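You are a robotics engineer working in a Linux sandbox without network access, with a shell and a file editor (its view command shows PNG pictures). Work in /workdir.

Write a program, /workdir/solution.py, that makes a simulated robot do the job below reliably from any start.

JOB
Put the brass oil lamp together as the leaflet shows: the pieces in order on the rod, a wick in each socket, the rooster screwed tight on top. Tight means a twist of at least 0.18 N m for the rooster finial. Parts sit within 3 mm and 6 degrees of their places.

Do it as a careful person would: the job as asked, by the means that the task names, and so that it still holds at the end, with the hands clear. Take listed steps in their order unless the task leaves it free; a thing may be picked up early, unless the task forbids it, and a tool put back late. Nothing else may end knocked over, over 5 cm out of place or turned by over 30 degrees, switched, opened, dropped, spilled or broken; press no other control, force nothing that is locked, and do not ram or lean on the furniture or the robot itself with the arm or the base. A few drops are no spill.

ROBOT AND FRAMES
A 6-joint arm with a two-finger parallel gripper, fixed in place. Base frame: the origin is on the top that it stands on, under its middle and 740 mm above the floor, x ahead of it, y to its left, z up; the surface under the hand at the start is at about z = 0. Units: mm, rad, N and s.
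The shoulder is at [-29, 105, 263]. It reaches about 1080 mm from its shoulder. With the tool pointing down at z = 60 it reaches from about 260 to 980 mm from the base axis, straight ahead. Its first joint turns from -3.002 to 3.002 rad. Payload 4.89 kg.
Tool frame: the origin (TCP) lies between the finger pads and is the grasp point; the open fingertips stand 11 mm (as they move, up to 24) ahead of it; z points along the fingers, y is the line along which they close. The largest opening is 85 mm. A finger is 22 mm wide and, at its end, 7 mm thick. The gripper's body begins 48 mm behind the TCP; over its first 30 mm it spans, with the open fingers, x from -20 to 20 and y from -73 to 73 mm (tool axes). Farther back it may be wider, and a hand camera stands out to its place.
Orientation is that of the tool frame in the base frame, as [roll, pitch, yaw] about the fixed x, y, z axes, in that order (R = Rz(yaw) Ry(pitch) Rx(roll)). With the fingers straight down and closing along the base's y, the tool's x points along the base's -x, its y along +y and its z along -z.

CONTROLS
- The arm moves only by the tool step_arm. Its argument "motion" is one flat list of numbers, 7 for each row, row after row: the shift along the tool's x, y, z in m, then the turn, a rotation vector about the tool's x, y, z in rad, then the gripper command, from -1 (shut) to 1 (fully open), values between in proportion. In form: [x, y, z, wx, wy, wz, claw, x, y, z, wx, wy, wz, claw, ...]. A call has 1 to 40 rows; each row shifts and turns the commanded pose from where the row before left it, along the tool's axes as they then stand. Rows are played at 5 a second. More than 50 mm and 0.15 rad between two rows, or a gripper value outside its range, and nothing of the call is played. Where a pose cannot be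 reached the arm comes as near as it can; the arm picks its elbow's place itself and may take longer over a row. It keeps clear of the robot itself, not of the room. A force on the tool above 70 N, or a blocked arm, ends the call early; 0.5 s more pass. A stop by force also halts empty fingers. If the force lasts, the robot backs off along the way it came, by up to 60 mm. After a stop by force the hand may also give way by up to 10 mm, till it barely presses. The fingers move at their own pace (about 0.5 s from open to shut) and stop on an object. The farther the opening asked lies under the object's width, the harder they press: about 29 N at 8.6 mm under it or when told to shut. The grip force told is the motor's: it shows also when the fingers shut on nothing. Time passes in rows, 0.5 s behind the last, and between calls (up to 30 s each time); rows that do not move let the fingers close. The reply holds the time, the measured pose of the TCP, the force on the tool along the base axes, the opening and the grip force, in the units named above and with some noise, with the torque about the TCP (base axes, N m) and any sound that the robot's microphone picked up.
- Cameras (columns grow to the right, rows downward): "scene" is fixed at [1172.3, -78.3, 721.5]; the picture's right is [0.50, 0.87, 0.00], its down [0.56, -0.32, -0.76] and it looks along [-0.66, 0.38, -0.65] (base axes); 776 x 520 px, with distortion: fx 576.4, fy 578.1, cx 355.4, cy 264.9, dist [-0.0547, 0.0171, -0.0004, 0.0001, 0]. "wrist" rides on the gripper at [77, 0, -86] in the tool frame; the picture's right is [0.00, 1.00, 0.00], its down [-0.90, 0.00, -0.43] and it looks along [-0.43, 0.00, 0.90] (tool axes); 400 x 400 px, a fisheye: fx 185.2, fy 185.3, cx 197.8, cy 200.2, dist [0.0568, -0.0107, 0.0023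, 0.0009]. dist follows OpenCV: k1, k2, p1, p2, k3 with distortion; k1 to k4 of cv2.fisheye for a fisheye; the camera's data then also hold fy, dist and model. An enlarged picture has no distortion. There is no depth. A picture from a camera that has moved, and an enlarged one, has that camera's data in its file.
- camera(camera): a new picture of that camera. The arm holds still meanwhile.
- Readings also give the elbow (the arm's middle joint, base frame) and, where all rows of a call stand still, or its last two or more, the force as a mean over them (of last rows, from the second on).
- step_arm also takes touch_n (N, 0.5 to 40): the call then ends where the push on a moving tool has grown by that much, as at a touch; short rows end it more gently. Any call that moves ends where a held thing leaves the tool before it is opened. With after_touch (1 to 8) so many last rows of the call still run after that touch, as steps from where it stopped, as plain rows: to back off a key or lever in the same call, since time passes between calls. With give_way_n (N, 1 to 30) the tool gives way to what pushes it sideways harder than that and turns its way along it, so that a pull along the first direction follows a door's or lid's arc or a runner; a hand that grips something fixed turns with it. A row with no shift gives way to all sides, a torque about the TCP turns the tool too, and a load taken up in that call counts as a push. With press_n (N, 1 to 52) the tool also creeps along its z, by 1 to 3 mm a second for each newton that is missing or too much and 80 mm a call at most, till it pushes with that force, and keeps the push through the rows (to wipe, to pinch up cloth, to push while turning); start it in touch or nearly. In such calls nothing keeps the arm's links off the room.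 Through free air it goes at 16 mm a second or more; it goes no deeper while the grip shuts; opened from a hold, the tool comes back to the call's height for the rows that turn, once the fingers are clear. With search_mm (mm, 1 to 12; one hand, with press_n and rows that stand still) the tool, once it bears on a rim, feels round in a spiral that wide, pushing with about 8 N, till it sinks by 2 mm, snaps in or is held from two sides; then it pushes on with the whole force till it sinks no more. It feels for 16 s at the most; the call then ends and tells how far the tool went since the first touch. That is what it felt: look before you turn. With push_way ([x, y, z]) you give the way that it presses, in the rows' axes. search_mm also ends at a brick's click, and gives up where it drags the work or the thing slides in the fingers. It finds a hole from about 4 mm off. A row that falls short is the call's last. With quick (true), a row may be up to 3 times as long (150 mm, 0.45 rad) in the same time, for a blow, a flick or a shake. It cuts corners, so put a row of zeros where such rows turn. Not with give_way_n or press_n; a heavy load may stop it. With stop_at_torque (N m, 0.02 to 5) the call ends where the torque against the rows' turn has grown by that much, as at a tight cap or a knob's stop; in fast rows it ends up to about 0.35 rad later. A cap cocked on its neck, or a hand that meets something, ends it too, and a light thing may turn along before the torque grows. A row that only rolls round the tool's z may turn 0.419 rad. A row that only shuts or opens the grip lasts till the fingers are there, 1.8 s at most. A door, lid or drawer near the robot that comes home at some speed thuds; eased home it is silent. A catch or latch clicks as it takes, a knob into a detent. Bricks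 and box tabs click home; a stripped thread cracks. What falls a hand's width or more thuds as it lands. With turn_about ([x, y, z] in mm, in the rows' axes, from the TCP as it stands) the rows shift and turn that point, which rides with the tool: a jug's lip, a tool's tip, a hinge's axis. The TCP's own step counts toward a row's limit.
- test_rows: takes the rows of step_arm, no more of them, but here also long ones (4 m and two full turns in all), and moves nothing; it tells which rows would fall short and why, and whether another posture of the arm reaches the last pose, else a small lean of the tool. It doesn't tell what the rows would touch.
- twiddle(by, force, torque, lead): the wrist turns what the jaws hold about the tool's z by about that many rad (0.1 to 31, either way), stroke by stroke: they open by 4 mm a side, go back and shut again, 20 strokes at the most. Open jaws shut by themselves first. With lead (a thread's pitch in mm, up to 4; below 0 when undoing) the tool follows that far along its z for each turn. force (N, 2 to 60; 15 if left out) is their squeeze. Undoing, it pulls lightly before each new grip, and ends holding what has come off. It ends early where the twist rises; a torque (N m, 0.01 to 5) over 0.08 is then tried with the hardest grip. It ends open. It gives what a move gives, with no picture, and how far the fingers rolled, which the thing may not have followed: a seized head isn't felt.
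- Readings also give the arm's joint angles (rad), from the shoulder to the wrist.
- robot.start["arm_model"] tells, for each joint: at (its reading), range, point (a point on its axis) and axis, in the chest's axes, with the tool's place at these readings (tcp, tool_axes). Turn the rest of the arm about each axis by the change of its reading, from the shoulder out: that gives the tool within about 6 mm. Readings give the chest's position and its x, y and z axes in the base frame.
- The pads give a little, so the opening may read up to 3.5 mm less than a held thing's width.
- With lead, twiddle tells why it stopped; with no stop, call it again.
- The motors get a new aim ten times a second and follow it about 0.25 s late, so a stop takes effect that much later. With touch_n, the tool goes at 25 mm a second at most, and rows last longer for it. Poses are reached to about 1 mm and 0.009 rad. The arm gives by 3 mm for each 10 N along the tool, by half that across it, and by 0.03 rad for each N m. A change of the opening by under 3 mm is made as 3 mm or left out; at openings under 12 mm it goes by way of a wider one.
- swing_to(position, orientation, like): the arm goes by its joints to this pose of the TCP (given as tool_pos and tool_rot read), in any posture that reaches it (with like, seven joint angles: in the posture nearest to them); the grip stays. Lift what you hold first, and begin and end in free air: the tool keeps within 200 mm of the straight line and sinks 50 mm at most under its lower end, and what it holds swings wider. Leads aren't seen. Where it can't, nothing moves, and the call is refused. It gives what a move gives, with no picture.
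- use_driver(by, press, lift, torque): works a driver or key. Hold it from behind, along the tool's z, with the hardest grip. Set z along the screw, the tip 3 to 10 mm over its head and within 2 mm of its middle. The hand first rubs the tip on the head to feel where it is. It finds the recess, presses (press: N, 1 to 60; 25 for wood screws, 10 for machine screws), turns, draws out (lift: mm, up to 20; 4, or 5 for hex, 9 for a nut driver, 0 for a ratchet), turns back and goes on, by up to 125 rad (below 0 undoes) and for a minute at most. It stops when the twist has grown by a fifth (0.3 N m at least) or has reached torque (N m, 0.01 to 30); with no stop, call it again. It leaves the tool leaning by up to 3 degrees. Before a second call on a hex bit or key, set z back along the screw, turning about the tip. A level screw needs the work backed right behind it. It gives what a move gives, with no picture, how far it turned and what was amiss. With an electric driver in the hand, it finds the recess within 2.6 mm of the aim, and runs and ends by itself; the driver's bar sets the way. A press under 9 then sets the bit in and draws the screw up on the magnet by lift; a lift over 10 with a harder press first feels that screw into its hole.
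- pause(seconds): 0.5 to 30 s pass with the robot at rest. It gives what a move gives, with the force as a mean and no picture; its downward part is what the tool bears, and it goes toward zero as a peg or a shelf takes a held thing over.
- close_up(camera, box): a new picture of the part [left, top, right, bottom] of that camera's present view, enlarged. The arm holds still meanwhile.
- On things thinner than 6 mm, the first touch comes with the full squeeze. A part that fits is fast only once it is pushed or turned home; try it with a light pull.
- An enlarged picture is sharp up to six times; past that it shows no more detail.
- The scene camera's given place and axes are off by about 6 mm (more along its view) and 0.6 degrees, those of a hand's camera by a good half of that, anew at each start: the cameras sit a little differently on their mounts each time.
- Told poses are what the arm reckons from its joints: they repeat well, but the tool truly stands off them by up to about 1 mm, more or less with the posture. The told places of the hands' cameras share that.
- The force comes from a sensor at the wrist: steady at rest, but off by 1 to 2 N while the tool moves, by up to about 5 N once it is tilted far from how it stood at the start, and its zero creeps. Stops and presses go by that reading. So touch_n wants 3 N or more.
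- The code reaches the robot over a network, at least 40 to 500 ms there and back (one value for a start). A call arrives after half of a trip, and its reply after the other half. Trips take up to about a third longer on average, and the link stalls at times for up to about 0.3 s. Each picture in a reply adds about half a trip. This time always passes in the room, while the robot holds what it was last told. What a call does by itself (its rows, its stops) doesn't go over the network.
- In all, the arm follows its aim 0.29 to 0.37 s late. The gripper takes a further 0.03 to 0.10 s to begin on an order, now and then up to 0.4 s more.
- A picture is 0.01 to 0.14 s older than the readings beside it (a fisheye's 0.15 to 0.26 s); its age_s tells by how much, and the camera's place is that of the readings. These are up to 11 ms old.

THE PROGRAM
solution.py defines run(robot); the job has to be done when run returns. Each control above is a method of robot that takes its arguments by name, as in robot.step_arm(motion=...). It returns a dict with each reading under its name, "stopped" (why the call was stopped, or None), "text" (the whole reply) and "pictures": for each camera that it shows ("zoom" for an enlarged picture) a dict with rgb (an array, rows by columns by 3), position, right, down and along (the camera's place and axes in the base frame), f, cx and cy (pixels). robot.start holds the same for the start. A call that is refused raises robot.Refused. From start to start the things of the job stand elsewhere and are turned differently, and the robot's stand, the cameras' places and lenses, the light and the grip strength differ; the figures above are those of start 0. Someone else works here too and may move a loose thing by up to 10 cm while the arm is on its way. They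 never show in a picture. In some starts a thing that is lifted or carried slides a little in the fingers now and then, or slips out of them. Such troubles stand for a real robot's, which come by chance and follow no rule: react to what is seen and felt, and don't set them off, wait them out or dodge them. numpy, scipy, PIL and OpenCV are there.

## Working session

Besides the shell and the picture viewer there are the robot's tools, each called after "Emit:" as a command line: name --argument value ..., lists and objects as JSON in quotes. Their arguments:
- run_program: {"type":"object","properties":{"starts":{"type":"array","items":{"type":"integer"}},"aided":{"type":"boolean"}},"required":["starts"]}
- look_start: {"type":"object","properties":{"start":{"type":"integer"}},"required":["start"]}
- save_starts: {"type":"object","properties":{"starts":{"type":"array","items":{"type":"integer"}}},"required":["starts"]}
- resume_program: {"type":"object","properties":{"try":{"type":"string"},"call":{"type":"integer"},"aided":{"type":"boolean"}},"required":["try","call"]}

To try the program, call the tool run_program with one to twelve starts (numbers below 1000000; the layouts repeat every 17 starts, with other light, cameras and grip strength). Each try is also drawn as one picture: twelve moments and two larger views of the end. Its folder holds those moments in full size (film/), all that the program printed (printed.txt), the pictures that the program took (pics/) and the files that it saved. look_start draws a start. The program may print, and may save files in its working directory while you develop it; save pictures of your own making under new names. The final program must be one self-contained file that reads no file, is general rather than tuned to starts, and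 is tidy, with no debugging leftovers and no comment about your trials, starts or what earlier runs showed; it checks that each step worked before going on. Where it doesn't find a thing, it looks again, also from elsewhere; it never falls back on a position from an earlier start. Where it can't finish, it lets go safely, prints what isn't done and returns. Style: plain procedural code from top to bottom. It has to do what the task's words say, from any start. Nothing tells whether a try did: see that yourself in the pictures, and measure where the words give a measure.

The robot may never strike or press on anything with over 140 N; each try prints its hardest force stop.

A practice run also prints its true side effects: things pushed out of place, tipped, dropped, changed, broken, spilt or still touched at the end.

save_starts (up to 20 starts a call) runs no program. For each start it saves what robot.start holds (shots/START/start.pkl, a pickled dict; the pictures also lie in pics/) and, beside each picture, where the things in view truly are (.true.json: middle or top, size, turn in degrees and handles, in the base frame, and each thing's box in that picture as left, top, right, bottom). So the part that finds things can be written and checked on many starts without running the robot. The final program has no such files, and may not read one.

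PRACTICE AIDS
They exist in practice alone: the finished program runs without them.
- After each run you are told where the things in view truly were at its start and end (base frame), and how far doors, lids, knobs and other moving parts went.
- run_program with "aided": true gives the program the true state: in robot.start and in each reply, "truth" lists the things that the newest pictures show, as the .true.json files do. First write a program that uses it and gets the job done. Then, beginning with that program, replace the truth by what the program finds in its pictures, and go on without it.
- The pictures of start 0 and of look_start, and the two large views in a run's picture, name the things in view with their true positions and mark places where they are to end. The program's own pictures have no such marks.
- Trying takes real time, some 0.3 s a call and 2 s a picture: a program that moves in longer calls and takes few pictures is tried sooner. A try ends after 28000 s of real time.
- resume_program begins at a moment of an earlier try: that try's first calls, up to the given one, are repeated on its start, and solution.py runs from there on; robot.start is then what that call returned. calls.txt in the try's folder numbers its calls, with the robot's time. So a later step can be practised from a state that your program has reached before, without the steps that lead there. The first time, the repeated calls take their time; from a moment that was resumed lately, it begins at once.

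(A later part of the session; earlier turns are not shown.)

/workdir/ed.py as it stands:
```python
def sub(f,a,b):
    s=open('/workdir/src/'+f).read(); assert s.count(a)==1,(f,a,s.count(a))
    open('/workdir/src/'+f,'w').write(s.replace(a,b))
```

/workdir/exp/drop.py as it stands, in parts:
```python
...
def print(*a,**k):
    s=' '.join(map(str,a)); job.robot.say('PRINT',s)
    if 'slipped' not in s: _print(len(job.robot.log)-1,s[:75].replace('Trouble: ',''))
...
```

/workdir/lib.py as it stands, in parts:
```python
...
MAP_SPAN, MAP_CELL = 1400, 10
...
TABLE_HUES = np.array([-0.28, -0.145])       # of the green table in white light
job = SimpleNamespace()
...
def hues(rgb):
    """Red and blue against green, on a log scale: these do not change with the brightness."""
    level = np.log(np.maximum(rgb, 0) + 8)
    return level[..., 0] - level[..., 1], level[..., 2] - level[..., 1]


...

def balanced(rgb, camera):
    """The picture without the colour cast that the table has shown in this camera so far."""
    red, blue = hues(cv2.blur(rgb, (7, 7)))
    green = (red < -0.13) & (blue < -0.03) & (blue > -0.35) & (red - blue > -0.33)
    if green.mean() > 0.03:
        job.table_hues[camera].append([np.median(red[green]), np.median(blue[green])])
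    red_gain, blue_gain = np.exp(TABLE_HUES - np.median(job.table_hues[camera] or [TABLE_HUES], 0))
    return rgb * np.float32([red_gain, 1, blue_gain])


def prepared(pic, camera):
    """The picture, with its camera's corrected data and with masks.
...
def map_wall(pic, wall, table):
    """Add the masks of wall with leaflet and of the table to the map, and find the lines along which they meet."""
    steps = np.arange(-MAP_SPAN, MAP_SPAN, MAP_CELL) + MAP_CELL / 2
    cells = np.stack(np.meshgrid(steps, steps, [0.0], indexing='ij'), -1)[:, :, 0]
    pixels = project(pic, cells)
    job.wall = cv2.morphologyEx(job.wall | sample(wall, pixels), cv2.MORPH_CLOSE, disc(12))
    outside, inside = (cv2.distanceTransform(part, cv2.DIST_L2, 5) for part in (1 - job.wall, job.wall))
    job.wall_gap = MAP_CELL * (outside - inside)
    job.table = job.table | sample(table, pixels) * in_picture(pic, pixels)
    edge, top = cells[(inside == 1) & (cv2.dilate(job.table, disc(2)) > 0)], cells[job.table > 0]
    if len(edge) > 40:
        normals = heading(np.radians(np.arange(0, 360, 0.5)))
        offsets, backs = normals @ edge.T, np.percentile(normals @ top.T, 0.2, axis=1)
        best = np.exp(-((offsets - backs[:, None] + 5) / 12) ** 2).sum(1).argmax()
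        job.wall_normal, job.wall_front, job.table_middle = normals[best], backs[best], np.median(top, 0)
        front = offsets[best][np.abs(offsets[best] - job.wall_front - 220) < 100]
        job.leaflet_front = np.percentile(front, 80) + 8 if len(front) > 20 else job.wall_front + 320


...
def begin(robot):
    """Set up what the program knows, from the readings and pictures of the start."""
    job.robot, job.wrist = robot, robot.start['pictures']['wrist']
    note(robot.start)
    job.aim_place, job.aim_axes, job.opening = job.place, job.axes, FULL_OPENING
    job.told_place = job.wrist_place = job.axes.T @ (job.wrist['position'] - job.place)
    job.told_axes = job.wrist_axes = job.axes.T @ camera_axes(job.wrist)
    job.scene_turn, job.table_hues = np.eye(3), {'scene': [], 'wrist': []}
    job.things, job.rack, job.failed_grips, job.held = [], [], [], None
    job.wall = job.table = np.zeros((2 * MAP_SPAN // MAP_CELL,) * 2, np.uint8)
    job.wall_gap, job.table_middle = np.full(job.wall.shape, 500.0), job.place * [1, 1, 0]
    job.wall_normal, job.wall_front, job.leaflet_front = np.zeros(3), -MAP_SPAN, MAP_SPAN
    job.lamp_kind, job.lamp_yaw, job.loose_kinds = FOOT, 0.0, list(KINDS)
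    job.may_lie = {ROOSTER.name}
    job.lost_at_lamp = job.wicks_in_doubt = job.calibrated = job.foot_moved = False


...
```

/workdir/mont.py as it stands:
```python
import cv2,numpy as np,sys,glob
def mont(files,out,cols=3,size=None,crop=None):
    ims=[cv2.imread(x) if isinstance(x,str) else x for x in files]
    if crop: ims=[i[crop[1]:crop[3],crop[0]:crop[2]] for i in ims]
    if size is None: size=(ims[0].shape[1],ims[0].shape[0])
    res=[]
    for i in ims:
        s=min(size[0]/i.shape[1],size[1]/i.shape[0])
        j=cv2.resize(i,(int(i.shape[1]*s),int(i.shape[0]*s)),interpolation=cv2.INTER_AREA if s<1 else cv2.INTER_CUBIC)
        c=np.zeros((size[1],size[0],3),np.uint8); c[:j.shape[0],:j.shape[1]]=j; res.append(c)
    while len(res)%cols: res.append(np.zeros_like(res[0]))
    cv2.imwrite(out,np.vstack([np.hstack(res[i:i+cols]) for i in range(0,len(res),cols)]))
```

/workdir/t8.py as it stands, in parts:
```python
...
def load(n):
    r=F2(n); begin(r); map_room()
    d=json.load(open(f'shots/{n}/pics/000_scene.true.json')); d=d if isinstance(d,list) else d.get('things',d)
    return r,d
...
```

```bash
cd /workdir && cat src/i_build.py src/j_screw.py
```

```text
# ---------------------------------------------------------------- building the lamp

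def set_lamp(place, axes):
    """Note where the lamp stands."""
    job.things = [thing for thing in job.things if thing.kind.name != 'lamp']
    job.things.append(make_thing(job.lamp_kind, place * [1, 1, 0], axes))
    job.lamp_yaw = azimuth_of(axes[:, 0])


def seated(piece):
    """The piece as it stands in its place on the rod."""
    return make_thing(piece, lamp().place * [1, 1, 0] + piece.seat * UP, lamp().axes)


def plan_look(foot):
    options = [[np.r_[foot.place + 30 * heading(azimuth) + 290 * UP, azimuth, 0.2]] for azimuth in AZIMUTHS]
    return choose(options, FULL_OPENING, obstacles(), 'look at the foot'), FULL_OPENING


def calibrate_scene():
    """Correct the scene camera's aim by where the hand camera sees the foot, and map the room anew.

    If the cameras differ by much, or still differ afterwards, the foot may have been moved between their looks.
    """
    for believable in (45, 150, 150):
        from_afar, from_near = lamp(), inspect(FOOT, plan_look)
        before, after = (foot.middle - job.scene['position'] for foot in (from_afar, from_near))
        if np.linalg.norm(after - before) < believable:
            job.scene_turn = turned(np.cross(before, after) / (before @ after)) @ job.scene_turn
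        doubt(from_near)
        job.things, job.wall, job.table = [from_near], 0 * job.wall, 0 * job.table
        map_room()
        survey()
        if np.linalg.norm(lamp().middle - from_near.middle) < 8:
            return
    raise Trouble('the two cameras do not agree on where the foot stands')


def socket_place(stand, index):
    return stand.place + LARGE_DISH.seat * UP + stand.axes @ five_times(SOCKET)[index]


def socket_options(stand, index, tilts):
    """Lists of poses that take a wick down into a socket of the lamp."""
    wick = make_thing(WICK, socket_place(stand, index), np.eye(3))
    outward = azimuth_of(wick.place - stand.place)
    return [grip_poses(wick, outward + turn, tilt) for tilt in tilts for turn in np.arange(-0.75, 0.8, 0.15)]


def round_socket(stand, index):
    """The obstacles for a hand that works at one socket: the lamp's stem, the other wicks, and all else."""
    stem = [(x, y, radius, top) for x, y, radius, top in stand.cylinders
            if top > LARGE_DISH.seat + 20 and np.hypot(*stand.place[:2] - (x, y)) < 3]
    wicks = [(*socket_place(stand, other)[:2], 6, LARGE_DISH.seat + 40) for other in range(5) if other != index]
    return obstacles(lamp()) + stem + wicks


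def room_at_socket(stand, index, tilts):
    return merits(socket_options(stand, index, tilts), 28, round_socket(stand, index)).max()


def rooms_at_sockets(place):
    """For each turn of the large dish on a lamp at a place, the room at the socket that is hardest to get at."""
    stands = [make_thing(lamp_with(PIECES[:3]), place, turned(yaw * UP)) for yaw in DISH_YAWS]
    return np.array([min(room_at_socket(stand, index, WICK.tilts[:2]) for index in range(5)) for stand in stands])


def room_round_lamp(place):
    """The room for the hand at the piece or socket that is hardest to get at, with the lamp growing on a place."""
    rooms = [rooms_at_sockets(place).max() - 17]
    for count, piece in enumerate([*PIECES, ROOSTER]):
        cylinders = STAND + make_thing(lamp_with(PIECES[:count]), place, np.eye(3)).cylinders
        for thing in known(piece):
            room = merits(grip_options(thing, piece.tilts), grip_width(thing) + 16, cylinders).max()
            if room < 16:
                room = merits(fetch_options(thing), grip_width(thing) + 16, cylinders).max()
            rooms.append(room)
    return min(rooms)


def make_room():
    """If the arm would not get at a piece or a socket, slide the lamp's foot a little aside by the rod."""
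    foot = lamp()
    room = room_round_lamp(foot.place)
    if room > 0 or job.foot_moved:
        return
    places = [place for place in foot.place + ring(FOOT_SHIFT, 0, 8) if wall_gap(place) > 80
              and all(np.hypot(place[0] - x, place[1] - y) > radius + 72 for x, y, radius, _ in obstacles(foot))]
    rooms = [room_round_lamp(place) for place in places]
    if max(rooms, default=room) < room + 5:
        return
    shift, rod = places[np.argmax(rooms)] - foot.place, foot.cylinders[:1]
    poses = choose(grip_options(foot, [0.66]), 36, obstacles(foot) + rod, 'take the rod')
    travel(poses[0], 36)
    if not slide(poses[-1], touch_n=TOUCH):
        raise Trouble('the rod is not between the open fingers')
    grip(SHUT)
    job.foot_moved = True
    slide(shifted(poses[-1], shift), step=4)
    set_lamp(foot.place + shift, foot.axes)
    let_go()
    inspect(FOOT, plan_look)


def sight_rod(guess, low, high):
    """An upright plane through the hand camera and the dark rod, as its level normal and offset, or None."""
    pic = close_up('wrist', guess + np.outer([low, high], UP), 18)
    toward = (guess - pic['position']) * [1, 1, 0]
    across = np.cross(UP, toward) / np.linalg.norm(toward)
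    offsets = np.arange(-240, 241) / 10
    pixels = project(pic, guess + offsets[:, None] * across + np.linspace(low, high, 40)[:, None, None] * UP)
    strip = sample(pic['smooth'], pixels).sum(2)
    slope = np.median((strip[:, 4:] - strip[:, :-4]) / (strip[:, 4:] + strip[:, :-4] + 10), 0)
    slope = np.pad(slope * in_picture(pic, pixels[:, 2:-2]).all(0), 2)
    falls, rises = (cv2.dilate(sign * slope[None], np.ones((1, 9)))[0] for sign in (-1, 1))
    score = np.minimum(falls[:-80], rises[80:]) * (np.percentile(strip[:, 40:-40], 25, axis=0) < 200)
    middle = score.argmax() + 40
    if score.max() < 0.03:
        return None
    edges = []
    for sign in (-1, 1):
        near = np.clip(middle + 40 * sign + np.arange(-9, 10), 0, len(offsets) - 1)
        weight = np.maximum(sign * slope[near] - (sign * slope[near]).max() / 2, 0)
        edges.append(offsets[near] @ weight / weight.sum())
    normal = np.cross(UP, toward + np.mean(edges) * across)
    normal /= np.linalg.norm(normal)
    return normal[:2], normal @ pic['position']


def locate_rod(pose):
    """Find the rod from two sides while the held piece hovers over it in the pose."""
    guess = lamp().place * [1, 1, 0]
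    high = min(ROD_TOP - 17, ROD_TOP + HOVER - 0.65 * np.abs(job.held.kind.points[:, :2]).max())
    low = max(high - 25, job.held.kind.seat + 1)
    planes = []
    for side in (-1, 1):
        slide(shifted(pose, 32 * side * tool_axes(pose)[:, 1]), step=16)
        planes.append(sight_rod(guess, low, high))
    if None not in planes:
        place = np.r_[np.linalg.solve(*map(np.array, zip(*planes))), 0.0]
        if np.linalg.norm(place - guess) < 25:
            set_lamp(place, lamp().axes)
            return True
    doubt(*known(job.lamp_kind))
    return False


def azimuth_at_rod(piece):
    """The side from which the hand has most room to take the held piece down the rod."""
    azimuths = AZIMUTHS
    if piece.period == FIFTH:
        spout = tool_axes(upright_pose(np.zeros(3), 0.0)) @ job.held.axes[:, 0]
        yaws = job.dish_yaws if piece is LARGE_DISH else [job.lamp_yaw]
        azimuths = [yaw + k * FIFTH - azimuth_of(spout) for yaw in yaws for k in range(5)]
    rod = lamp().place * [1, 1, 0]
    heights = np.linspace(ROD_TOP + 45, piece.seat, 6)
    options = [[upright_pose(rod + height * UP, azimuth) for height in heights] for azimuth in azimuths]
    others = [cylinder for cylinder in obstacles() if np.linalg.norm(cylinder[:2] - rod[:2]) > 3]
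    return choose(options, job.width + 12, others, f'put the {piece.name} on the rod')[0, 3]


def on_rod(height, azimuth):
    """The pose in which the held thing has its base at a height on the rod's axis."""
    return upright_pose(lamp().place * [1, 1, 0] + height * UP, azimuth)


def thread_on(piece):
    """Bring the held piece over the rod and a little way down it.  Gives the arm's bias there."""
    for farther in (0, 0, 1.8, -1.8, 3.5, -3.5, 5.2, -5.2):
        azimuth = azimuth_at_rod(piece)
        travel(on_rod(ROD_TOP + HOVER + 30, azimuth))
        check_held()
        if not locate_rod(on_rod(ROD_TOP + HOVER, azimuth)):
            move_by(30 * UP)
            continue
        check_held()
        offset = farther * heading(azimuth)
        bias = settle(shifted(on_rod(ROD_TOP + 3, azimuth), offset), job.held.place, 16 * UP, touch_n=TOUCH)
        if bias is not None:
            free, bias = job.force, shifted(bias, offset)
            for push in (TOUCH, 2 * TOUCH):
                if slide(on_rod(ROD_TOP - 11, azimuth) + bias, step=2.5, touch_n=push):
                    return azimuth, shifted(bias, 0.2 * (job.force - free) * [1, 1, 0])
                if held_at(here()).place[2] > ROD_TOP - 3:
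                    break
                bias = shifted(bias, 0.3 * (job.force - free) * [1, 1, 0])
        move_by(20 * UP, step=8)
    raise Trouble(f'the {piece.name} does not go over the rod')


def lower(piece, azimuth, bias):
    """Take the held piece down the rod till it rests on the others, and let it go."""
    if held_at(here()).place[2] > piece.seat + 8:
        slide(on_rod(piece.seat + 6, azimuth) + bias, step=5, touch_n=15)
    slide(on_rod(piece.seat - 2, azimuth) + bias, step=1.5, touch_n=TOUCH)
    let_go()


def seen_on_rod(piece, slack=3.0):
    """The piece as the hand camera shows it in its place on the rod, or None."""
    seen = check_place(seated(piece), slack, rise=2)
    hides_rod = share_of('brass', seen.place + np.outer(np.arange(0, 5, 0.5), UP)) > 0.5
    return seen if seen.worth > 0.35 and abs(seen.place[2] - piece.seat) < 2.5 and hides_rod else None


def face(options):
    """With open fingers, stop short of the best of several grips, from where the hand camera sees the place."""
    options = [[shifted(poses[-1], -80 * tool_axes(poses[-1])[:, 2])] for poses in options]
    travel(choose(options, FULL_OPENING, obstacles(), 'look at the lamp')[0], FULL_OPENING)


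def look_on_rod(piece):
    """Go and see whether the piece is in its place on the rod."""
    face(grip_options(seated(piece), piece.tilts[:1]))
    return seen_on_rod(piece, 6.0)


def set_on_stack(piece, azimuth, bias):
    """Lower the held piece onto the others.  Gives it as it is then seen there."""
    lower(piece, azimuth, bias)
    seen = seen_on_rod(piece) or look_on_rod(piece)
    if seen is None:
        raise Trouble(f'the {piece.name} is not seen in its place on the rod')
    return seen


def spout_error(small_dish):
    return wrap(azimuth_of(small_dish.axes[:, 0]) - job.lamp_yaw, FIFTH)


def line_up_spouts(seen):
    """Turn the small dish on the rod till its spouts lie over those of the large one."""
    for _ in range(4):
        if not locate_dish():
            raise Trouble('the large dish is not seen on the rod')
        if abs(spout_error(seen)) < 0.045:
            return
        azimuth = here()[3]
        grasp(seen, grip_poses(seen, azimuth, SMALL_DISH.tilts[0]), grip_width(seen) + 16)
        lifted = held_at(here())
        azimuth -= spout_error(lifted)
        slide(upright_pose(lifted.place, azimuth))
        seen = set_on_stack(SMALL_DISH, azimuth, np.zeros(5))
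    raise Trouble('the spouts of the dishes do not line up')


def mount(piece):
    """Take a piece from the table and set it down on the others on the rod."""
    if piece is LARGE_DISH:
        rooms = rooms_at_sockets(lamp().place)
        job.dish_yaws = DISH_YAWS[rooms > rooms.max() - 4]
    seen = look_on_rod(piece) if job.lost_at_lamp else None
    if seen is None:
        pick_up(piece, piece.tilts)
        seen = set_on_stack(piece, *thread_on(piece))
    if piece is SMALL_DISH:
        line_up_spouts(seen)
    axes = seen.axes if piece is LARGE_DISH else lamp().axes
    job.lamp_kind = lamp_with(PIECES[:PIECES.index(piece) + 1])
    set_lamp(seen.place, axes)
    job.loose_kinds.remove(piece)


def locate_dish():
    """Look at the large dish from close by and note where the lamp stands."""
    seen = check_place(seated(LARGE_DISH), 5)
    if seen.worth < 0.3:
        doubt(*known(job.lamp_kind))
        return False
    set_lamp(seen.place, as_numbered(seen.axes))
    return True


def feel_into_socket(goal):
    """Lower the held wick to the pose; where it meets the socket's rim, try a little nearer and farther."""
    bias = settle(shifted(goal, 13 * UP), job.held.place, 14 * UP, touch_n=TOUCH)
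    for offset in () if bias is None else (0, 2.2, -2.2, 4.4, -4.4):
        pose = shifted(goal, offset * heading(goal[3])) + bias
        if offset:
            play([shifted(aimed(), 4 * UP), shifted(pose, 14 * UP)])
        slide(shifted(pose, -3 * UP), step=2, touch_n=TOUCH)
        if here()[2] < goal[2] + 4:
            return True
    return False


def wick_stands(index):
    """Whether the hand camera shows a wick's white tip upright over the socket."""
    socket = socket_place(lamp(), index)
    close_up('wrist', socket + WICK_TIP, 16)
    return tip_share(WICK, socket, np.eye(3)) > 0.7


def look_in_socket(index):
    """Go and see whether a wick stands in the socket."""
    face(socket_options(lamp(), index, WICK.tilts))
    if not locate_dish():
        raise Trouble('the large dish is not seen on the rod')
    return wick_stands(index)


def bring_wick(index):
    """Lower the held wick into a socket and let it go."""
    for _ in range(4):
        tilt, stand = upright_pose(np.zeros(3), 0.0)[4], lamp()
        poses = choose(socket_options(stand, index, [tilt]), 28, round_socket(stand, index), 'reach the socket')
        travel(poses[0])
        check_held()
        slide(poses[1])
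        if locate_dish() and feel_into_socket(upright_pose(socket_place(lamp(), index), poses[0, 3])):
            return let_go()
        move_by(40 * UP, step=8)
    raise Trouble('the wick does not go into its socket')


def set_wick(index):
    """Take a wick from the table and stand it in a socket."""
    if job.lost_at_lamp and look_in_socket(index):
        return
    rooms = np.array([room_at_socket(lamp(), index, [tilt]) for tilt in WICK.tilts])
    if rooms.max() < -4:
        raise Trouble('the hand has no room at the socket')
    pick_up(WICK, [tilt for tilt, room in zip(WICK.tilts, rooms) if room > rooms.max() - 6])
    bring_wick(index)
    if not wick_stands(index) and not look_in_socket(index):
        raise Trouble('the wick is not seen in its socket')


def keep_wick(index):
    """After a mishap, see that the socket still has its wick."""
    if job.wicks_in_doubt and not look_in_socket(index):
        set_wick(index)


# ---------------------------------------------------------------- the rooster

def azimuth_for(last_joint):
    """The azimuth in which the upright hand over the rod has its last joint at an angle."""
    return solve_arm(np.r_[lamp().place + ROD_TOP * UP, 0, 0][None])[0][0, 0] + np.pi - last_joint


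def screw(pose, centre, angle, step=0.12, **stops):
    """Turn the hand clockwise from a pose round the upright through a centre.  Gives the pose that it ends in."""
    turns = np.linspace(0, -angle, int(abs(angle) / step) + 2)[1:]
    poses = [np.r_[centre + turned(turn * UP) @ (pose[:3] - centre), pose[3] + turn, pose[4]] for turn in turns]
    return poses[-1] if play(poses, **stops) else here()


def locate_cone(pose):
    """Find the top of the stack from two sides while the rooster hovers over it in the pose."""
    places = []
    for side in (-1, 1):
        slide(shifted(pose, 32 * side * tool_axes(pose)[:, 1]), step=16)
        seen = seen_on_rod(CONE, 3.0 if places else 6.0)
        if seen:
            places.append(seen.place)
            set_lamp(np.mean(places, 0), lamp().axes)
    if not places:
        doubt(lamp())
    return bool(places)


def thread_catches():
    """Turn the rooster on the rod's end, and back if it jams.  Tells whether it then resists a light pull."""
    pose = shifted(aimed(), -2 * UP)
    centre = held_at(pose).place
    turned_to = screw(pose, centre, 4.2, stop_at_torque=0.2)
    if job.reply['stopped']:
        screw(turned_to, centre, -((pose[3] + 0.2 - turned_to[3]) % (2 * np.pi)))
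    height = job.place[2]
    move_by(10 * UP, step=1, touch_n=6)
    return job.place[2] < height + 2.5


def start_rooster():
    """Take the rooster from the table and start it on the rod's thread."""
    pick_up(ROOSTER, ROOSTER.tilts)
    for offset in (0, 2, -2):
        azimuth = azimuth_for(-2.7)
        travel(on_rod(ROD_TOP + HOVER + 30, azimuth))
        check_held()
        across, _, down = job.held.place - (ROOSTER.grip[1] + fingertip_reach(job.width)) * UP
        if abs(across) > 3 or down > 8 or abs(job.held.axes[0, 2]) > 0.06:
            raise Trouble('the rooster has shifted between the fingers')
        if not locate_cone(on_rod(ROD_TOP + HOVER + 10, azimuth)):
            continue
        goal = shifted(on_rod(ROD_TOP + 9, azimuth), offset * heading(azimuth))
        bias = settle(goal, job.held.place, 13 * UP, touch_n=TOUCH)
        if bias is not None and not slide(shifted(goal, -22 * UP) + bias, step=1, touch_n=4) and thread_catches():
            return release_rooster()
        move_by(30 * UP, step=8)
    raise Trouble('the rooster does not catch on the thread')


def release_rooster():
    """Open the fingers so wide that they can turn round the rooster, and note how it stands."""
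    forget(*listed(ROOSTER))
    job.things.append(make_thing(ROOSTER, seated(ROOSTER).place, turned(here()[3] * UP)))
    job.held = None
    grip(WIDE)


def fork_rooster():
    """Turn the open hand back round the rooster, take out the arm's error, and close the fingers loosely on it."""
    first = azimuth_for(-2.2)
    azimuth = first - (first - azimuth_of(known(ROOSTER)[0].axes[:, 0])) % np.pi
    pose = pose_with(pad_corner(FORK, 0), seated(ROOSTER).place + 30 * UP, azimuth, 0.0)
    travel(pose, WIDE)
    job.aim_place = job.aim_place + 0.7 * (job.place - job.aim_place)
    play([pose], FORK, rest=3)
    return pose


def run_rooster_down():
    """Turn the rooster by half turns till it meets the cone bead.  The loose fingers do not push the lamp about."""
    for _ in range(20):
        pose = fork_rooster()
        screw(pose, pose[:3], pose[3] - azimuth_for(1.3), 0.09, stop_at_torque=0.1)
        is_down = job.reply['stopped']
        release_rooster()
        if is_down:
            return
    raise Trouble('the rooster does not come down on the cone bead')


def tighten_rooster():
    """Press on the rooster, which keeps the foot from turning, and turn it by small steps till it is tight."""
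    free_force, free_twist = job.force, job.reply['wrist_torque'][2]
    for _ in range(8):
        pose = shifted(fork_rooster(), -4 * UP)
        grip(SHUT)
        if abs(job.width - ROOSTER.grip[0]) > 3:
            grip(WIDE)
            raise Trouble('the rooster is not found between the fingers')
        twists, tight = [0.0] * 6, False
        while not tight and solve_arm(pose[None])[0][0, 5] < 2.6:
            pose = shifted(pose, 0.1 * (job.force - free_force) * [1, 1, 0])
            pose = screw(pose, pose[:3], 0.07 if twists[-1] > 0.12 else 0.2, rest=3)
            twists.append(job.reply['wrist_torque'][2] - free_twist)
            tight = np.mean(twists[-2:]) > TIGHT or min(twists[-6:]) > FIRM
        release_rooster()
        if tight:
            return move_by(70 * UP)
    raise Trouble('the rooster does not come tight')
```

```bash
cd /workdir && ls runs | tail -30 && python3 - <<'E'
import cv2,glob
from mont import mont
ims=[cv2.imread(sorted(glob.glob(f'runs/051_start{n}/pics/*_scene.png'))[1]) for n in (4013,4012,4014,4016,4017,4019)]
mont(ims,'/tmp/m.png',cols=3,size=(520,350))
E
```

```text
046_start4005
046_start4006
046_start4007
046_start4008
046_start4009
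046_start4010
046_start4011
047_start4010
050_start4010
050_start5006
050_start5020
050_start8
051_start4012
051_start4013
051_start4014
051_start4015
051_start4016
051_start4017
051_start4018
051_start4019
051_start4020
051_start4021
051_start4022
051_start4023
052_start4015
053_start4015
054_start4015
055_start3
056_start4010
056_start4015
```

View /tmp/m.png

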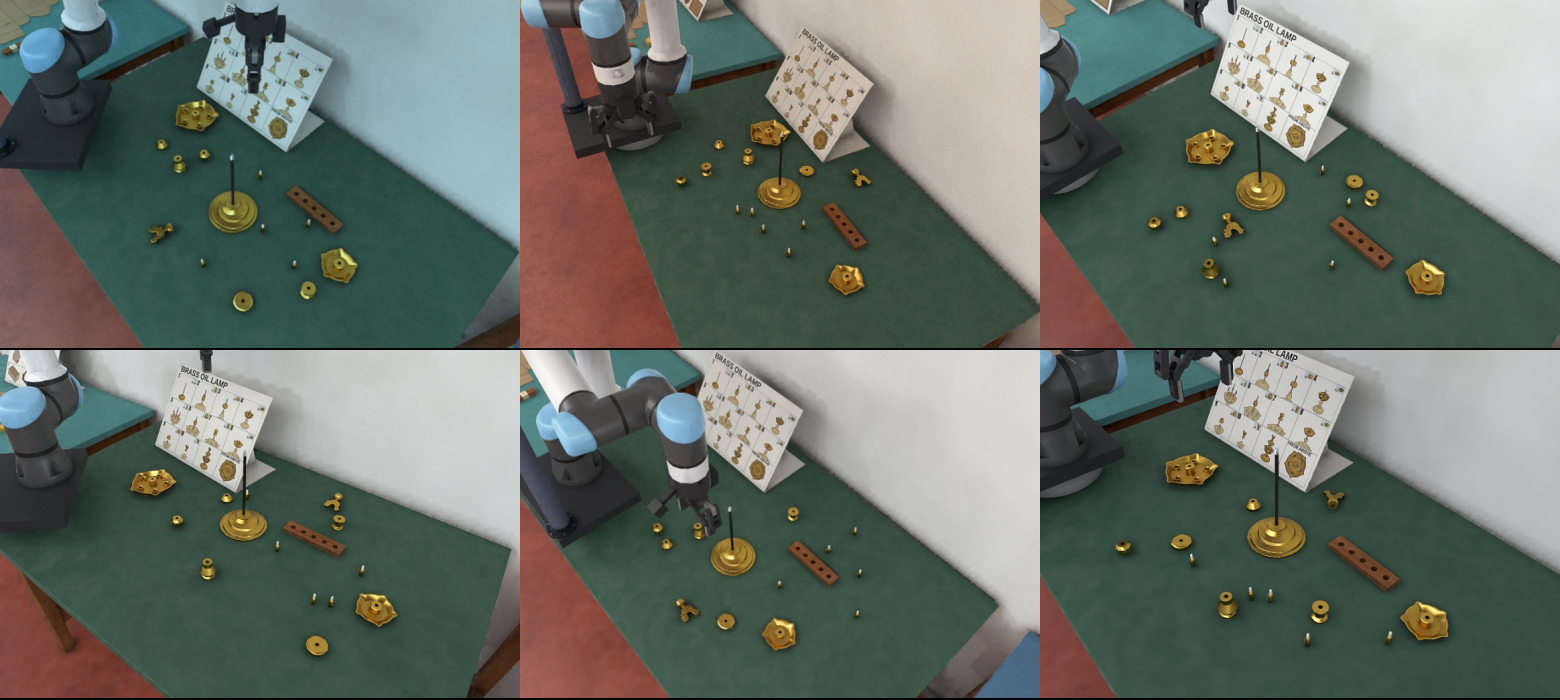

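```bash
cd /workdir && python3 - <<'E'
import cv2,glob,numpy as np
from lib import *
from mont import mont
r='runs/051_start4013/pics/'
im=cv2.imread(sorted(glob.glob(r+'*_scene.png'))[1]); rgb=im[...,::-1].astype(np.float32)
red,blue=hues(cv2.blur(rgb,(15,15)))
np.set_printoptions(linewidth=200,precision=2,suppress=True)
print(red[20::50,20::60]); print(blue[20::50,20::60]); print(cv2.blur(rgb,(15,15)).sum(2)[20::50,20::60].round())
z=[f for f in sorted(glob.glob(r+'*_zoom.png'))]
z=[f for f in z if cv2.imread(f).shape[1]==400]
ims=[cv2.imread(r+'000_wrist.png')]+[cv2.imread(f) for f in z[:40:6]]
mont(ims,'/tmp/m.png',cols=4,size=(330,330))
E
```

```text
[[-0.02 -0.58 -0.18 -0.64 -0.25 -0.19 -0.18 -0.18 -0.18 -0.18 -0.18 -0.19 -0.18]
 [-0.16 -0.51 -0.2  -0.63  0.14 -0.17 -0.19 -0.16 -0.18 -0.18 -0.18 -0.19 -0.19]
 [-0.61 -0.17 -0.28 -0.47 -0.47 -0.15 -0.19 -0.15 -0.18 -0.19 -0.19 -0.19 -0.18]
 [-0.14 -0.2  -0.23 -0.46 -0.2   0.   -0.08 -0.16 -0.19 -0.19 -0.19 -0.19 -0.18]
 [-0.23 -0.2  -0.52 -0.48 -0.48 -0.47 -0.49 -0.33 -0.51 -0.2  -0.19 -0.19 -0.19]
 [ 0.32 -0.51 -0.55 -0.53 -0.51 -0.51 -0.45 -0.47 -0.48 -0.5  -0.33 -0.19 -0.19]
 [ 0.31 -0.34 -0.5  -0.48 -0.5   0.08 -0.03 -0.5  -0.23 -0.5  -0.48 -0.48 -0.19]
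 [ 0.28  0.36 -0.5  -0.48 -0.48 -0.5  -0.51 -0.47 -0.18 -0.49 -0.49 -0.51 -0.49]
 [ 0.27  0.33  0.17 -0.48 -0.48 -0.47 -0.47 -0.46 -0.11 -0.46 -0.5  -0.49 -0.38]
 [ 0.26  0.31  0.35 -0.48 -0.48 -0.48 -0.49 -0.5  -0.44 -0.48 -0.52 -0.47 -0.07]]
[[-0.2   0.04  0.06  0.04  0.05  0.05  0.07  0.05  0.04  0.04  0.03  0.04  0.04]
 [-0.09  0.22  0.04  0.05 -0.31  0.03  0.07  0.03  0.04  0.05  0.04  0.04  0.04]
 [ 0.05  0.06  0.07 -0.08 -0.08  0.01  0.07 -0.02  0.03  0.05  0.05  0.04  0.04]
 [ 0.09  0.07  0.08 -0.08 -0.31 -0.56 -0.13  0.02  0.03  0.05  0.04  0.05  0.04]
 [ 0.16  0.1  -0.08 -0.09 -0.09 -0.09 -0.09 -0.05 -0.1   0.03  0.05  0.05  0.05]
 [ 0.   -0.09 -0.11 -0.11 -0.1  -0.1  -0.11 -0.09 -0.09 -0.09 -0.03  0.05  0.05]
 [-0.01 -0.09 -0.1  -0.09 -0.1  -0.75 -0.6  -0.1  -0.15 -0.1  -0.09 -0.08  0.05]
 [-0.01 -0.06 -0.09 -0.09 -0.09 -0.1  -0.1  -0.09 -0.35 -0.09 -0.09 -0.1  -0.09]
 [-0.01 -0.04 -0.06 -0.09 -0.09 -0.09 -0.09 -0.09 -0.4  -0.09 -0.1  -0.09 -0.06]
 [-0.03 -0.04 -0.06 -0.09 -0.09 -0.09 -0.1  -0.1  -0.08 -0.09 -0.1  -0.09  0.02]]
[[352. 300. 427. 270. 367. 463. 291. 486. 461. 462. 485. 518. 526.]
 [338. 420. 139. 277.  86. 512. 151. 505. 429. 482. 491. 517. 534.]
 [318. 161. 118. 177. 173. 503. 129. 492. 353. 494. 514. 522. 522.]
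 [149. 167.  85. 160. 170. 222. 360. 569. 350. 501. 517. 531. 529.]
 [ 86. 130. 104. 169. 168. 176. 184. 193. 168. 348. 525. 546. 547.]
 [266. 170. 169. 180. 180. 188. 173. 185. 186. 184. 219. 546. 548.]
 [277. 217. 200. 206. 192. 229. 246. 175. 170. 186. 197. 187. 545.]
 [281. 259. 218. 206. 204. 192. 193. 190. 215. 200. 197. 195. 197.]
 [298. 280. 237. 210. 210. 205. 202. 192. 179. 207. 199. 207. 216.]
 [320. 293. 263. 219. 211. 215. 194. 199. 210. 200. 195. 211. 227.]]
```

View /tmp/m.png

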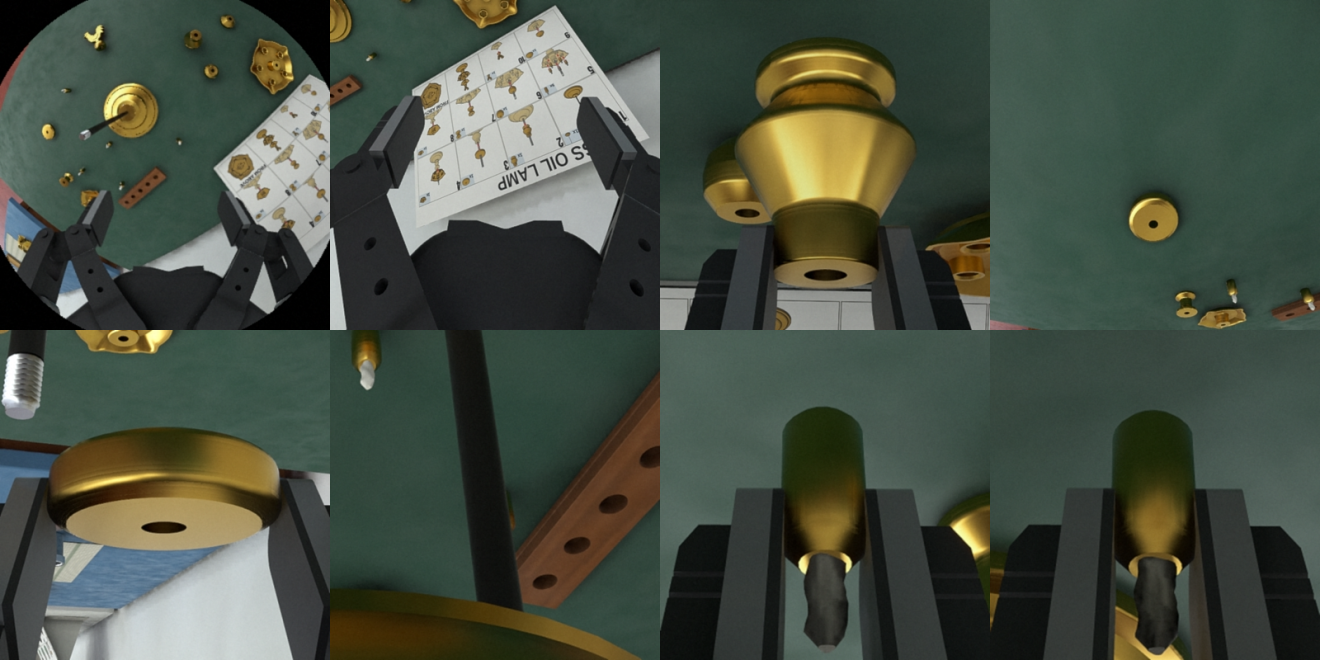

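```bash
cd /workdir && cat > t38.py <<'E'
import glob,json,numpy as np,pickle
from lib import *
def commonest(rgb,lo=110,hi=380,sig=0.2):
    soft=cv2.blur(rgb.astype(np.float32),(7,7))
    level=soft.sum(2)
    red,blue=hues(soft[(level>lo)&(level<hi)])
    steps=np.linspace(-0.5,0.5,51)
    counts=np.histogram2d(red-TABLE_HUES[0],blue-TABLE_HUES[1],[steps,steps])[0]
    mid=steps[1:]-0.01
    likely=np.exp(-0.5*(mid/sig)**2)
    score=cv2.GaussianBlur(counts,(0,0),1.5)*np.outer(likely,likely)
    i,j=np.unravel_index(score.argmax(),score.shape)
    far=np.hypot(*np.meshgrid(mid-mid[i],mid-mid[j],indexing='ij'))>0.15
    return mid[[i,j]],score[far].max()/score.max()
P={'scene':{},'wrist':{}}
for d in sorted(glob.glob('shots/*'))+sorted(glob.glob('runs/*')):
    n=int(d.split('/')[1].split('start')[-1])
    for c in P:
        if n in P[c]: continue
        im=cv2.imread(d+f'/pics/000_{c}.png')
        if im is not None: P[c][n]=im[...,::-1]
rng=np.random.default_rng(0)
for c in P:
    R={n:commonest(im) for n,im in P[c].items()}
    A=np.array([np.r_[v[0],v[1]] for v in R.values()]); print(c,len(A)); print(np.percentile(A,[0,2,10,50,90,98,100],axis=0).round(2))
    print('odd',[(n,v[0].round(2).tolist(),round(v[1],2)) for n,v in R.items() if np.abs(v[0]).max()>0.1 or v[1]>0.5])
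    for mag in (0.15,0.25):
        bad=[];tot=0
        for n,im in P[c].items():
            if np.abs(R[n][0]).max()>0.15: continue
            for a in np.arange(8)*np.pi/4:
                g=mag*np.array([np.cos(a),np.sin(a)]); x=np.clip(im*np.exp([g[0],0,g[1]]),0,255)
                e=commonest(x)[0]-R[n][0]-0.87*g; tot+=1
                if np.abs(e).max()>0.07: bad.append((n,int(round(a/np.pi*4))))
        print(mag,len(bad),tot,bad[:30])
E
python3 t38.py
```

```text
scene 172
[[-0.19 -0.09  0.02]
 [-0.07 -0.05  0.03]
 [-0.05 -0.03  0.04]
 [-0.01 -0.01  0.05]
 [ 0.03  0.01  0.08]
 [ 0.05  0.04  0.13]
 [ 0.09  0.07  0.16]]
odd [(4013, [-0.19, 0.05], np.float64(0.15))]
0.15 0 1368 []
0.25 1 1368 [(1020, 6)]
wrist 172
[[-0.07 -0.07  0.01]
 [-0.04 -0.05  0.06]
 [-0.01 -0.03  0.08]
 [ 0.01 -0.01  0.16]
 [ 0.07  0.03  0.3 ]
 [ 0.09  0.04  0.47]
 [ 0.13  0.07  0.54]]
odd [(5005, [0.07, 0.05], np.float64(0.54)), (5021, [0.03, 0.07], np.float64(0.52)), (5025, [0.13, -0.03], np.float64(0.49)), (5028, [0.11, -0.03], np.float64(0.12)), (4016, [0.11, -0.05], np.float64(0.07))]
0.15 1 1376 [(3016, 5)]
0.25 31 1376 [(1001, 5), (12, 4), (12, 5), (5000, 4), (5000, 5), (5005, 4), (5005, 5), (5021, 4), (5021, 5), (5024, 4), (5024, 5), (5025, 4), (5025, 5), (5032, 4), (5032, 5), (5034, 4), (5034, 5), (1044, 4), (1044, 5), (2012, 5), (3016, 5), (3023, 4), (3023, 5), (4006, 4), (4006, 5), (4008, 4), (4008, 5), (4010, 4), (4010, 5), (4018, 4)]
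```

```bash
cd /workdir && python3 - <<'E'
from ed import sub
sub('d_cam.py','''def balanced(rgb, camera):
    """The picture without the colour cast that the table has shown in this camera so far."""
    red, blue = hues(cv2.blur(rgb, (7, 7)))
    green = (red < -0.13) & (blue < -0.03) & (blue > -0.35) & (red - blue > -0.33)
    if green.mean() > 0.03:
        job.table_hues[camera].append([np.median(red[green]), np.median(blue[green])])
    red_gain, blue_gain = np.exp(TABLE_HUES - np.median(job.table_hues[camera] or [TABLE_HUES], 0))
    return rgb * np.float32([red_gain, 1, blue_gain])
''','''def colour_cast(rgb):
    """A camera's cast in red and blue, from a picture whose commonest darkish colour near green is the table's."""
    soft = cv2.blur(rgb.astype(np.float32), (7, 7))
    casts = np.column_stack(hues(soft[np.abs(soft.sum(2) - 245) < 135])) - TABLE_HUES
    counts = np.histogram2d(*casts.T, 51, [[-0.51, 0.51]] * 2, weights=np.exp(-(casts ** 2).sum(1) / 0.08))[0]
    return np.array(np.unravel_index(cv2.GaussianBlur(counts, (0, 0), 1.5).argmax(), counts.shape)) / 50 - 0.5


def balanced(rgb, camera):
    """The picture without the colour cast that the table has shown in this camera so far."""
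    cast = np.median(job.casts[camera], 0)
    red, blue = (hue - shift for hue, shift in zip(hues(cv2.blur(rgb, (7, 7))), cast))
    green = (red < -0.13) & (blue < -0.03) & (blue > -0.35) & (red - blue > -0.33)
    if green.mean() > 0.03:
        job.casts[camera].append(cast + [np.median(red[green]), np.median(blue[green])] - TABLE_HUES)
    red_gain, blue_gain = np.exp(-np.median(job.casts[camera], 0))
    return rgb * np.float32([red_gain, 1, blue_gain])
''')
sub('z_run.py','''    job.scene_turn, job.table_hues = np.eye(3), {'scene': [], 'wrist': []}
''','''    job.scene_turn = np.eye(3)
    job.casts = {camera: [colour_cast(pic['rgb'])] for camera, pic in robot.start['pictures'].items()}
''')
sub('g_look.py',"job.wall_gap = MAP_CELL * (outside - inside)","job.wall_gap = MAP_CELL * np.minimum(outside - inside, 100)")
E
./build.sh; grep -n table_hues exp/*.py *.py | head -20
cat > t36.py <<'E'
import sys,glob,json,numpy as np
from lib import *
from mont import mont
ims=[]
for r in sys.argv[1:]:
    job.scene_turn=np.eye(3); job.casts={c:[colour_cast(cv2.imread(f'runs/{r}/pics/000_{c}.png')[...,::-1])] for c in ('scene','wrist')}
    for f in sorted(glob.glob(f'runs/{r}/pics/*_scene.png'))[2:3]:
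        j={k:np.array(v) if isinstance(v,list) else v for k,v in json.load(open(f[:-3]+'json')).items()}; im=cv2.imread(f); j['rgb']=im[...,::-1]
        p=prepared(j,'scene'); m=np.zeros_like(im); m[p['bare']]=(0,120,0); m[p['pale']]=(255,255,255); m[p['brass']]=(0,200,255); m[p['wood']]=(0,0,200)
        ims+=[im,m]; print(job.casts)
mont(ims,'/tmp/m.png',cols=2,size=(620,416))
E
python3 t36.py 051_start4013 051_start4012
```

```text
1915 solution.py
rp.py:18:        job.table_hues=getattr(job,'table_hues',{'scene':[],'wrist':[]}); job.scene_turn=getattr(job,'scene_turn',np.eye(3))
t21.py:7:print(job.table_hues['wrist'][-3:])
t36.py:4:r=sys.argv[1]; ims=[]; job.scene_turn,job.table_hues=np.eye(3),{'scene':[],'wrist':[]}
t36.py:8:    ims+=[im,m]; print(job.table_hues)
{'scene': [array([-0.2 ,  0.06]), array([-0.20138738,  0.05419733])], 'wrist': [array([-0.02,  0.  ])]}
{'scene': [array([ 0.04, -0.06]), array([ 0.04318312, -0.05132578])], 'wrist': [array([-0.02, -0.04])]}
```

View /tmp/m.png

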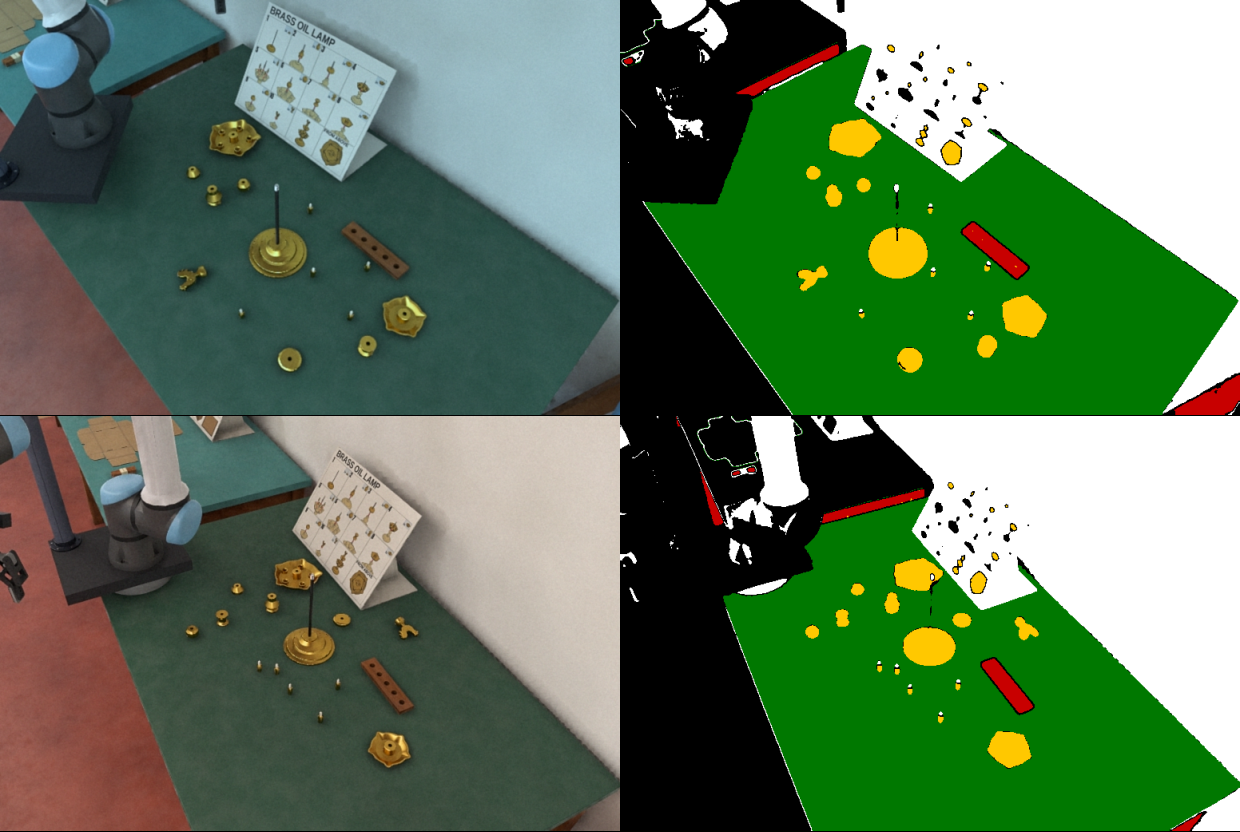

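```bash
cd /workdir && sed -i 's/job.table_hues=getattr(job,.table_hues.,{.scene.:\[\],.wrist.:\[\]})/job.casts=getattr(job,"casts",{"scene":[np.zeros(2)],"wrist":[np.zeros(2)]})/' rp.py; cat runs/051_start4012/printed.txt; cat runs/051_start4018/printed.txt; cat t31.py; cat rp.py; ls runs/051_start4012/pics | tail -60 | tr '\n' ' '; tail -5 runs/051_start4012/calls.txt
```

```text
Trouble: the flat collar is not between the open fingers.
Trouble: the waisted baluster does not sit in the fingers as it should.
Trouble: the rooster is not between the open fingers.
Trouble: the rooster is not between the open fingers.
Trouble: the rooster is not between the open fingers.
The lamp is assembled and the rooster is tight.
Trouble: the large dish does not go over the rod.
The lamp is assembled and the rooster is tight.
import sys,glob,json,numpy as np
from lib import *
np.set_printoptions(precision=2,suppress=True,linewidth=200)
r=sys.argv[1]; lo,hi=int(sys.argv[2]),int(sys.argv[3])
w=json.load(open(f'runs/{r}/pics/000_wrist.json')); A0=np.diag([-1.,1,-1]); told=A0.T@camera_axes(w)
for f in sorted(glob.glob(f'runs/{r}/pics/*_zoom.json')):
    n=int(f.split('/')[-1].split('_')[0])
    if not lo<=n<=hi: continue
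    j=json.load(open(f)); im=cv2.imread(f[:-4]+'png')
    if im.shape[1]!=400: print(n,'scene'); continue
    ax=camera_axes(j)@told.T; p=np.array(j['position'])-ax@[77,0,-86]; pose=pose_of(p,ax)
    print(n,pose,'q',solve_arm(pose[None])[0][0])
# replay helpers
import pickle,sys,glob
from t3 import *
from mont import mont
np.set_printoptions(precision=2,suppress=True,linewidth=200)
class Log:
    def __init__(s,run,ck=None):
        s.L=pickle.load(open(f'runs/{run}/log.pkl','rb'))
        cks=sorted(glob.glob(f'runs/{run}/ck_*.pkl')); s.d=pickle.load(open(ck or cks[0],'rb'))[0]; vars(job).update(s.d)
    def pic(s,i):
        k,o=s.L[i][1:]
        for j in range(i,-1,-1):
            if 'tool_pos' in s.L[j][2]: note(s.L[j][2]); break
        pic=dict(o['pictures']['zoom'])
        if k['camera']=='wrist':
            job.axes = Rotation.from_matrix(camera_axes(pic) @ job.told_axes.T).as_matrix()
            job.place = pic['position'] - job.axes @ job.told_place
        job.casts=getattr(job,"casts",{"scene":[np.zeros(2)],"wrist":[np.zeros(2)]}); job.scene_turn=getattr(job,'scene_turn',np.eye(3))
        job.view=prepared(pic,k['camera']); return job.view
def show(pic,kind,place,axes):
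    im=np.ascontiguousarray(pic['rgb'][...,::-1]).copy()
    for P,N,b in visible_edges(pic,kind,place,axes):
        for u,v in project(pic,P).round().astype(int): im[v,u]=(255,0,255)
    return im[::-1,::-1] if pic['camera']=='wrist' else im
464_zoom.json 464_zoom.png 466_zoom.json 466_zoom.png 467_zoom.json 467_zoom.png 478_zoom.json 478_zoom.png 480_zoom.json 480_zoom.png 488_zoom.json 488_zoom.png 492_scene.json 492_scene.png 493_zoom.json 493_zoom.png 494_zoom.json 494_zoom.png 495_zoom.json 495_zoom.png 498_zoom.json 498_zoom.png 505_zoom.json 505_zoom.png 509_scene.json 509_scene.png 510_zoom.json 510_zoom.png 511_zoom.json 511_zoom.png 514_zoom.json 514_zoom.png 521_zoom.json 521_zoom.png 525_scene.json 525_scene.png 526_zoom.json 526_zoom.png 527_zoom.json 527_zoom.png 530_zoom.json 530_zoom.png 537_zoom.json 537_zoom.png 541_zoom.json 541_zoom.png 545_zoom.json 545_zoom.png 552_zoom.json 552_zoom.png 559_zoom.json 559_zoom.png 563_zoom.json 563_zoom.png 565_zoom.json 565_zoom.png 567_zoom.json 567_zoom.png 569_zoom.json 569_zoom.png 580 1248.4 s step_arm
581 1250.1 s step_arm
582 1252.4 s step_arm
583 1254.1 s step_arm
584 1260.8 s step_arm
```

```bash
cd /workdir && python3 - <<'E'
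import cv2,glob
from mont import mont
r='runs/051_start4012/pics/'
ns=[480,488,493,494,495,498,505,510,511,514,521,526,527,530,537,541,545,552]
ims=[]
for n in ns:
    im=cv2.imread(r+f'{n:03d}_zoom.png')
    if im.shape[1]==400: im=im[::-1,::-1].copy()
    im=cv2.resize(im,(300,300)); cv2.putText(im,str(n),(5,20),0,0.7,(255,255,255),2); ims.append(im)
mont(ims,'/tmp/m.png',cols=6,size=(260,260))
E
python3 t31.py 051_start4012 470 570
```

```text
478 [494.24 310.32 279.54   3.84   0.15] q [ 0.34  0.08  1.97  2.19  1.52 -0.35]
480 [557.15 568.63 148.93   0.02   0.72] q [ 0.56  1.17  0.5   1.02  1.22 -2.72]
488 [556.57 569.17  28.35   0.02   0.73] q [ 0.56  1.28  0.58  1.21  1.22 -2.72]
493 scene
494 scene
495 scene
498 [557.09 567.98 147.19   0.02   0.73] q [ 0.56  1.17  0.5   1.02  1.22 -2.72]
505 [558.4  570.2   29.18   0.02   0.73] q [ 0.56  1.29  0.57  1.21  1.22 -2.72]
510 scene
511 scene
514 [556.97 567.85 146.33   0.01   0.73] q [ 0.56  1.17  0.51  1.02  1.22 -2.72]
521 [557.99 569.97  29.01   0.02   0.73] q [ 0.56  1.29  0.57  1.2   1.22 -2.72]
526 scene
527 scene
530 [556.51 565.79 145.23   0.02   0.73] q [ 0.56  1.16  0.52  1.03  1.22 -2.72]
537 [557.31 570.11  28.61   0.02   0.73] q [ 0.56  1.28  0.58  1.21  1.22 -2.72]
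541 [558.   570.28  50.71   0.02   0.73] q [ 0.56  1.26  0.57  1.18  1.22 -2.72]
545 [729.57 261.75  62.39   2.09  -0.96] q [-0.06  1.02  1.17  1.52  0.81  0.72]
552 [719.49 278.38 167.53   3.7    0.  ] q [ 0.21  0.66  1.42  2.08  1.57 -0.35]
559 [718.16 276.27  47.33   3.69   0.  ] q [ 0.21  0.82  1.49  2.31  1.57 -0.34]
563 [717.63 276.48  69.02   3.69   0.  ] q [ 0.21  0.79  1.48  2.27  1.57 -0.34]
565 [496.61 311.57 327.49  -0.07  -0.  ] q [ 0.37  0.11  1.77  1.87  1.57 -2.7 ]
567 [498.5  343.4  308.71  -0.07  -0.01] q [ 0.42  0.16  1.75  1.93  1.58 -2.65]
569 [494.63 280.01 308.68  -0.07  -0.01] q [ 0.31  0.07  1.86  1.94  1.58 -2.76]
```

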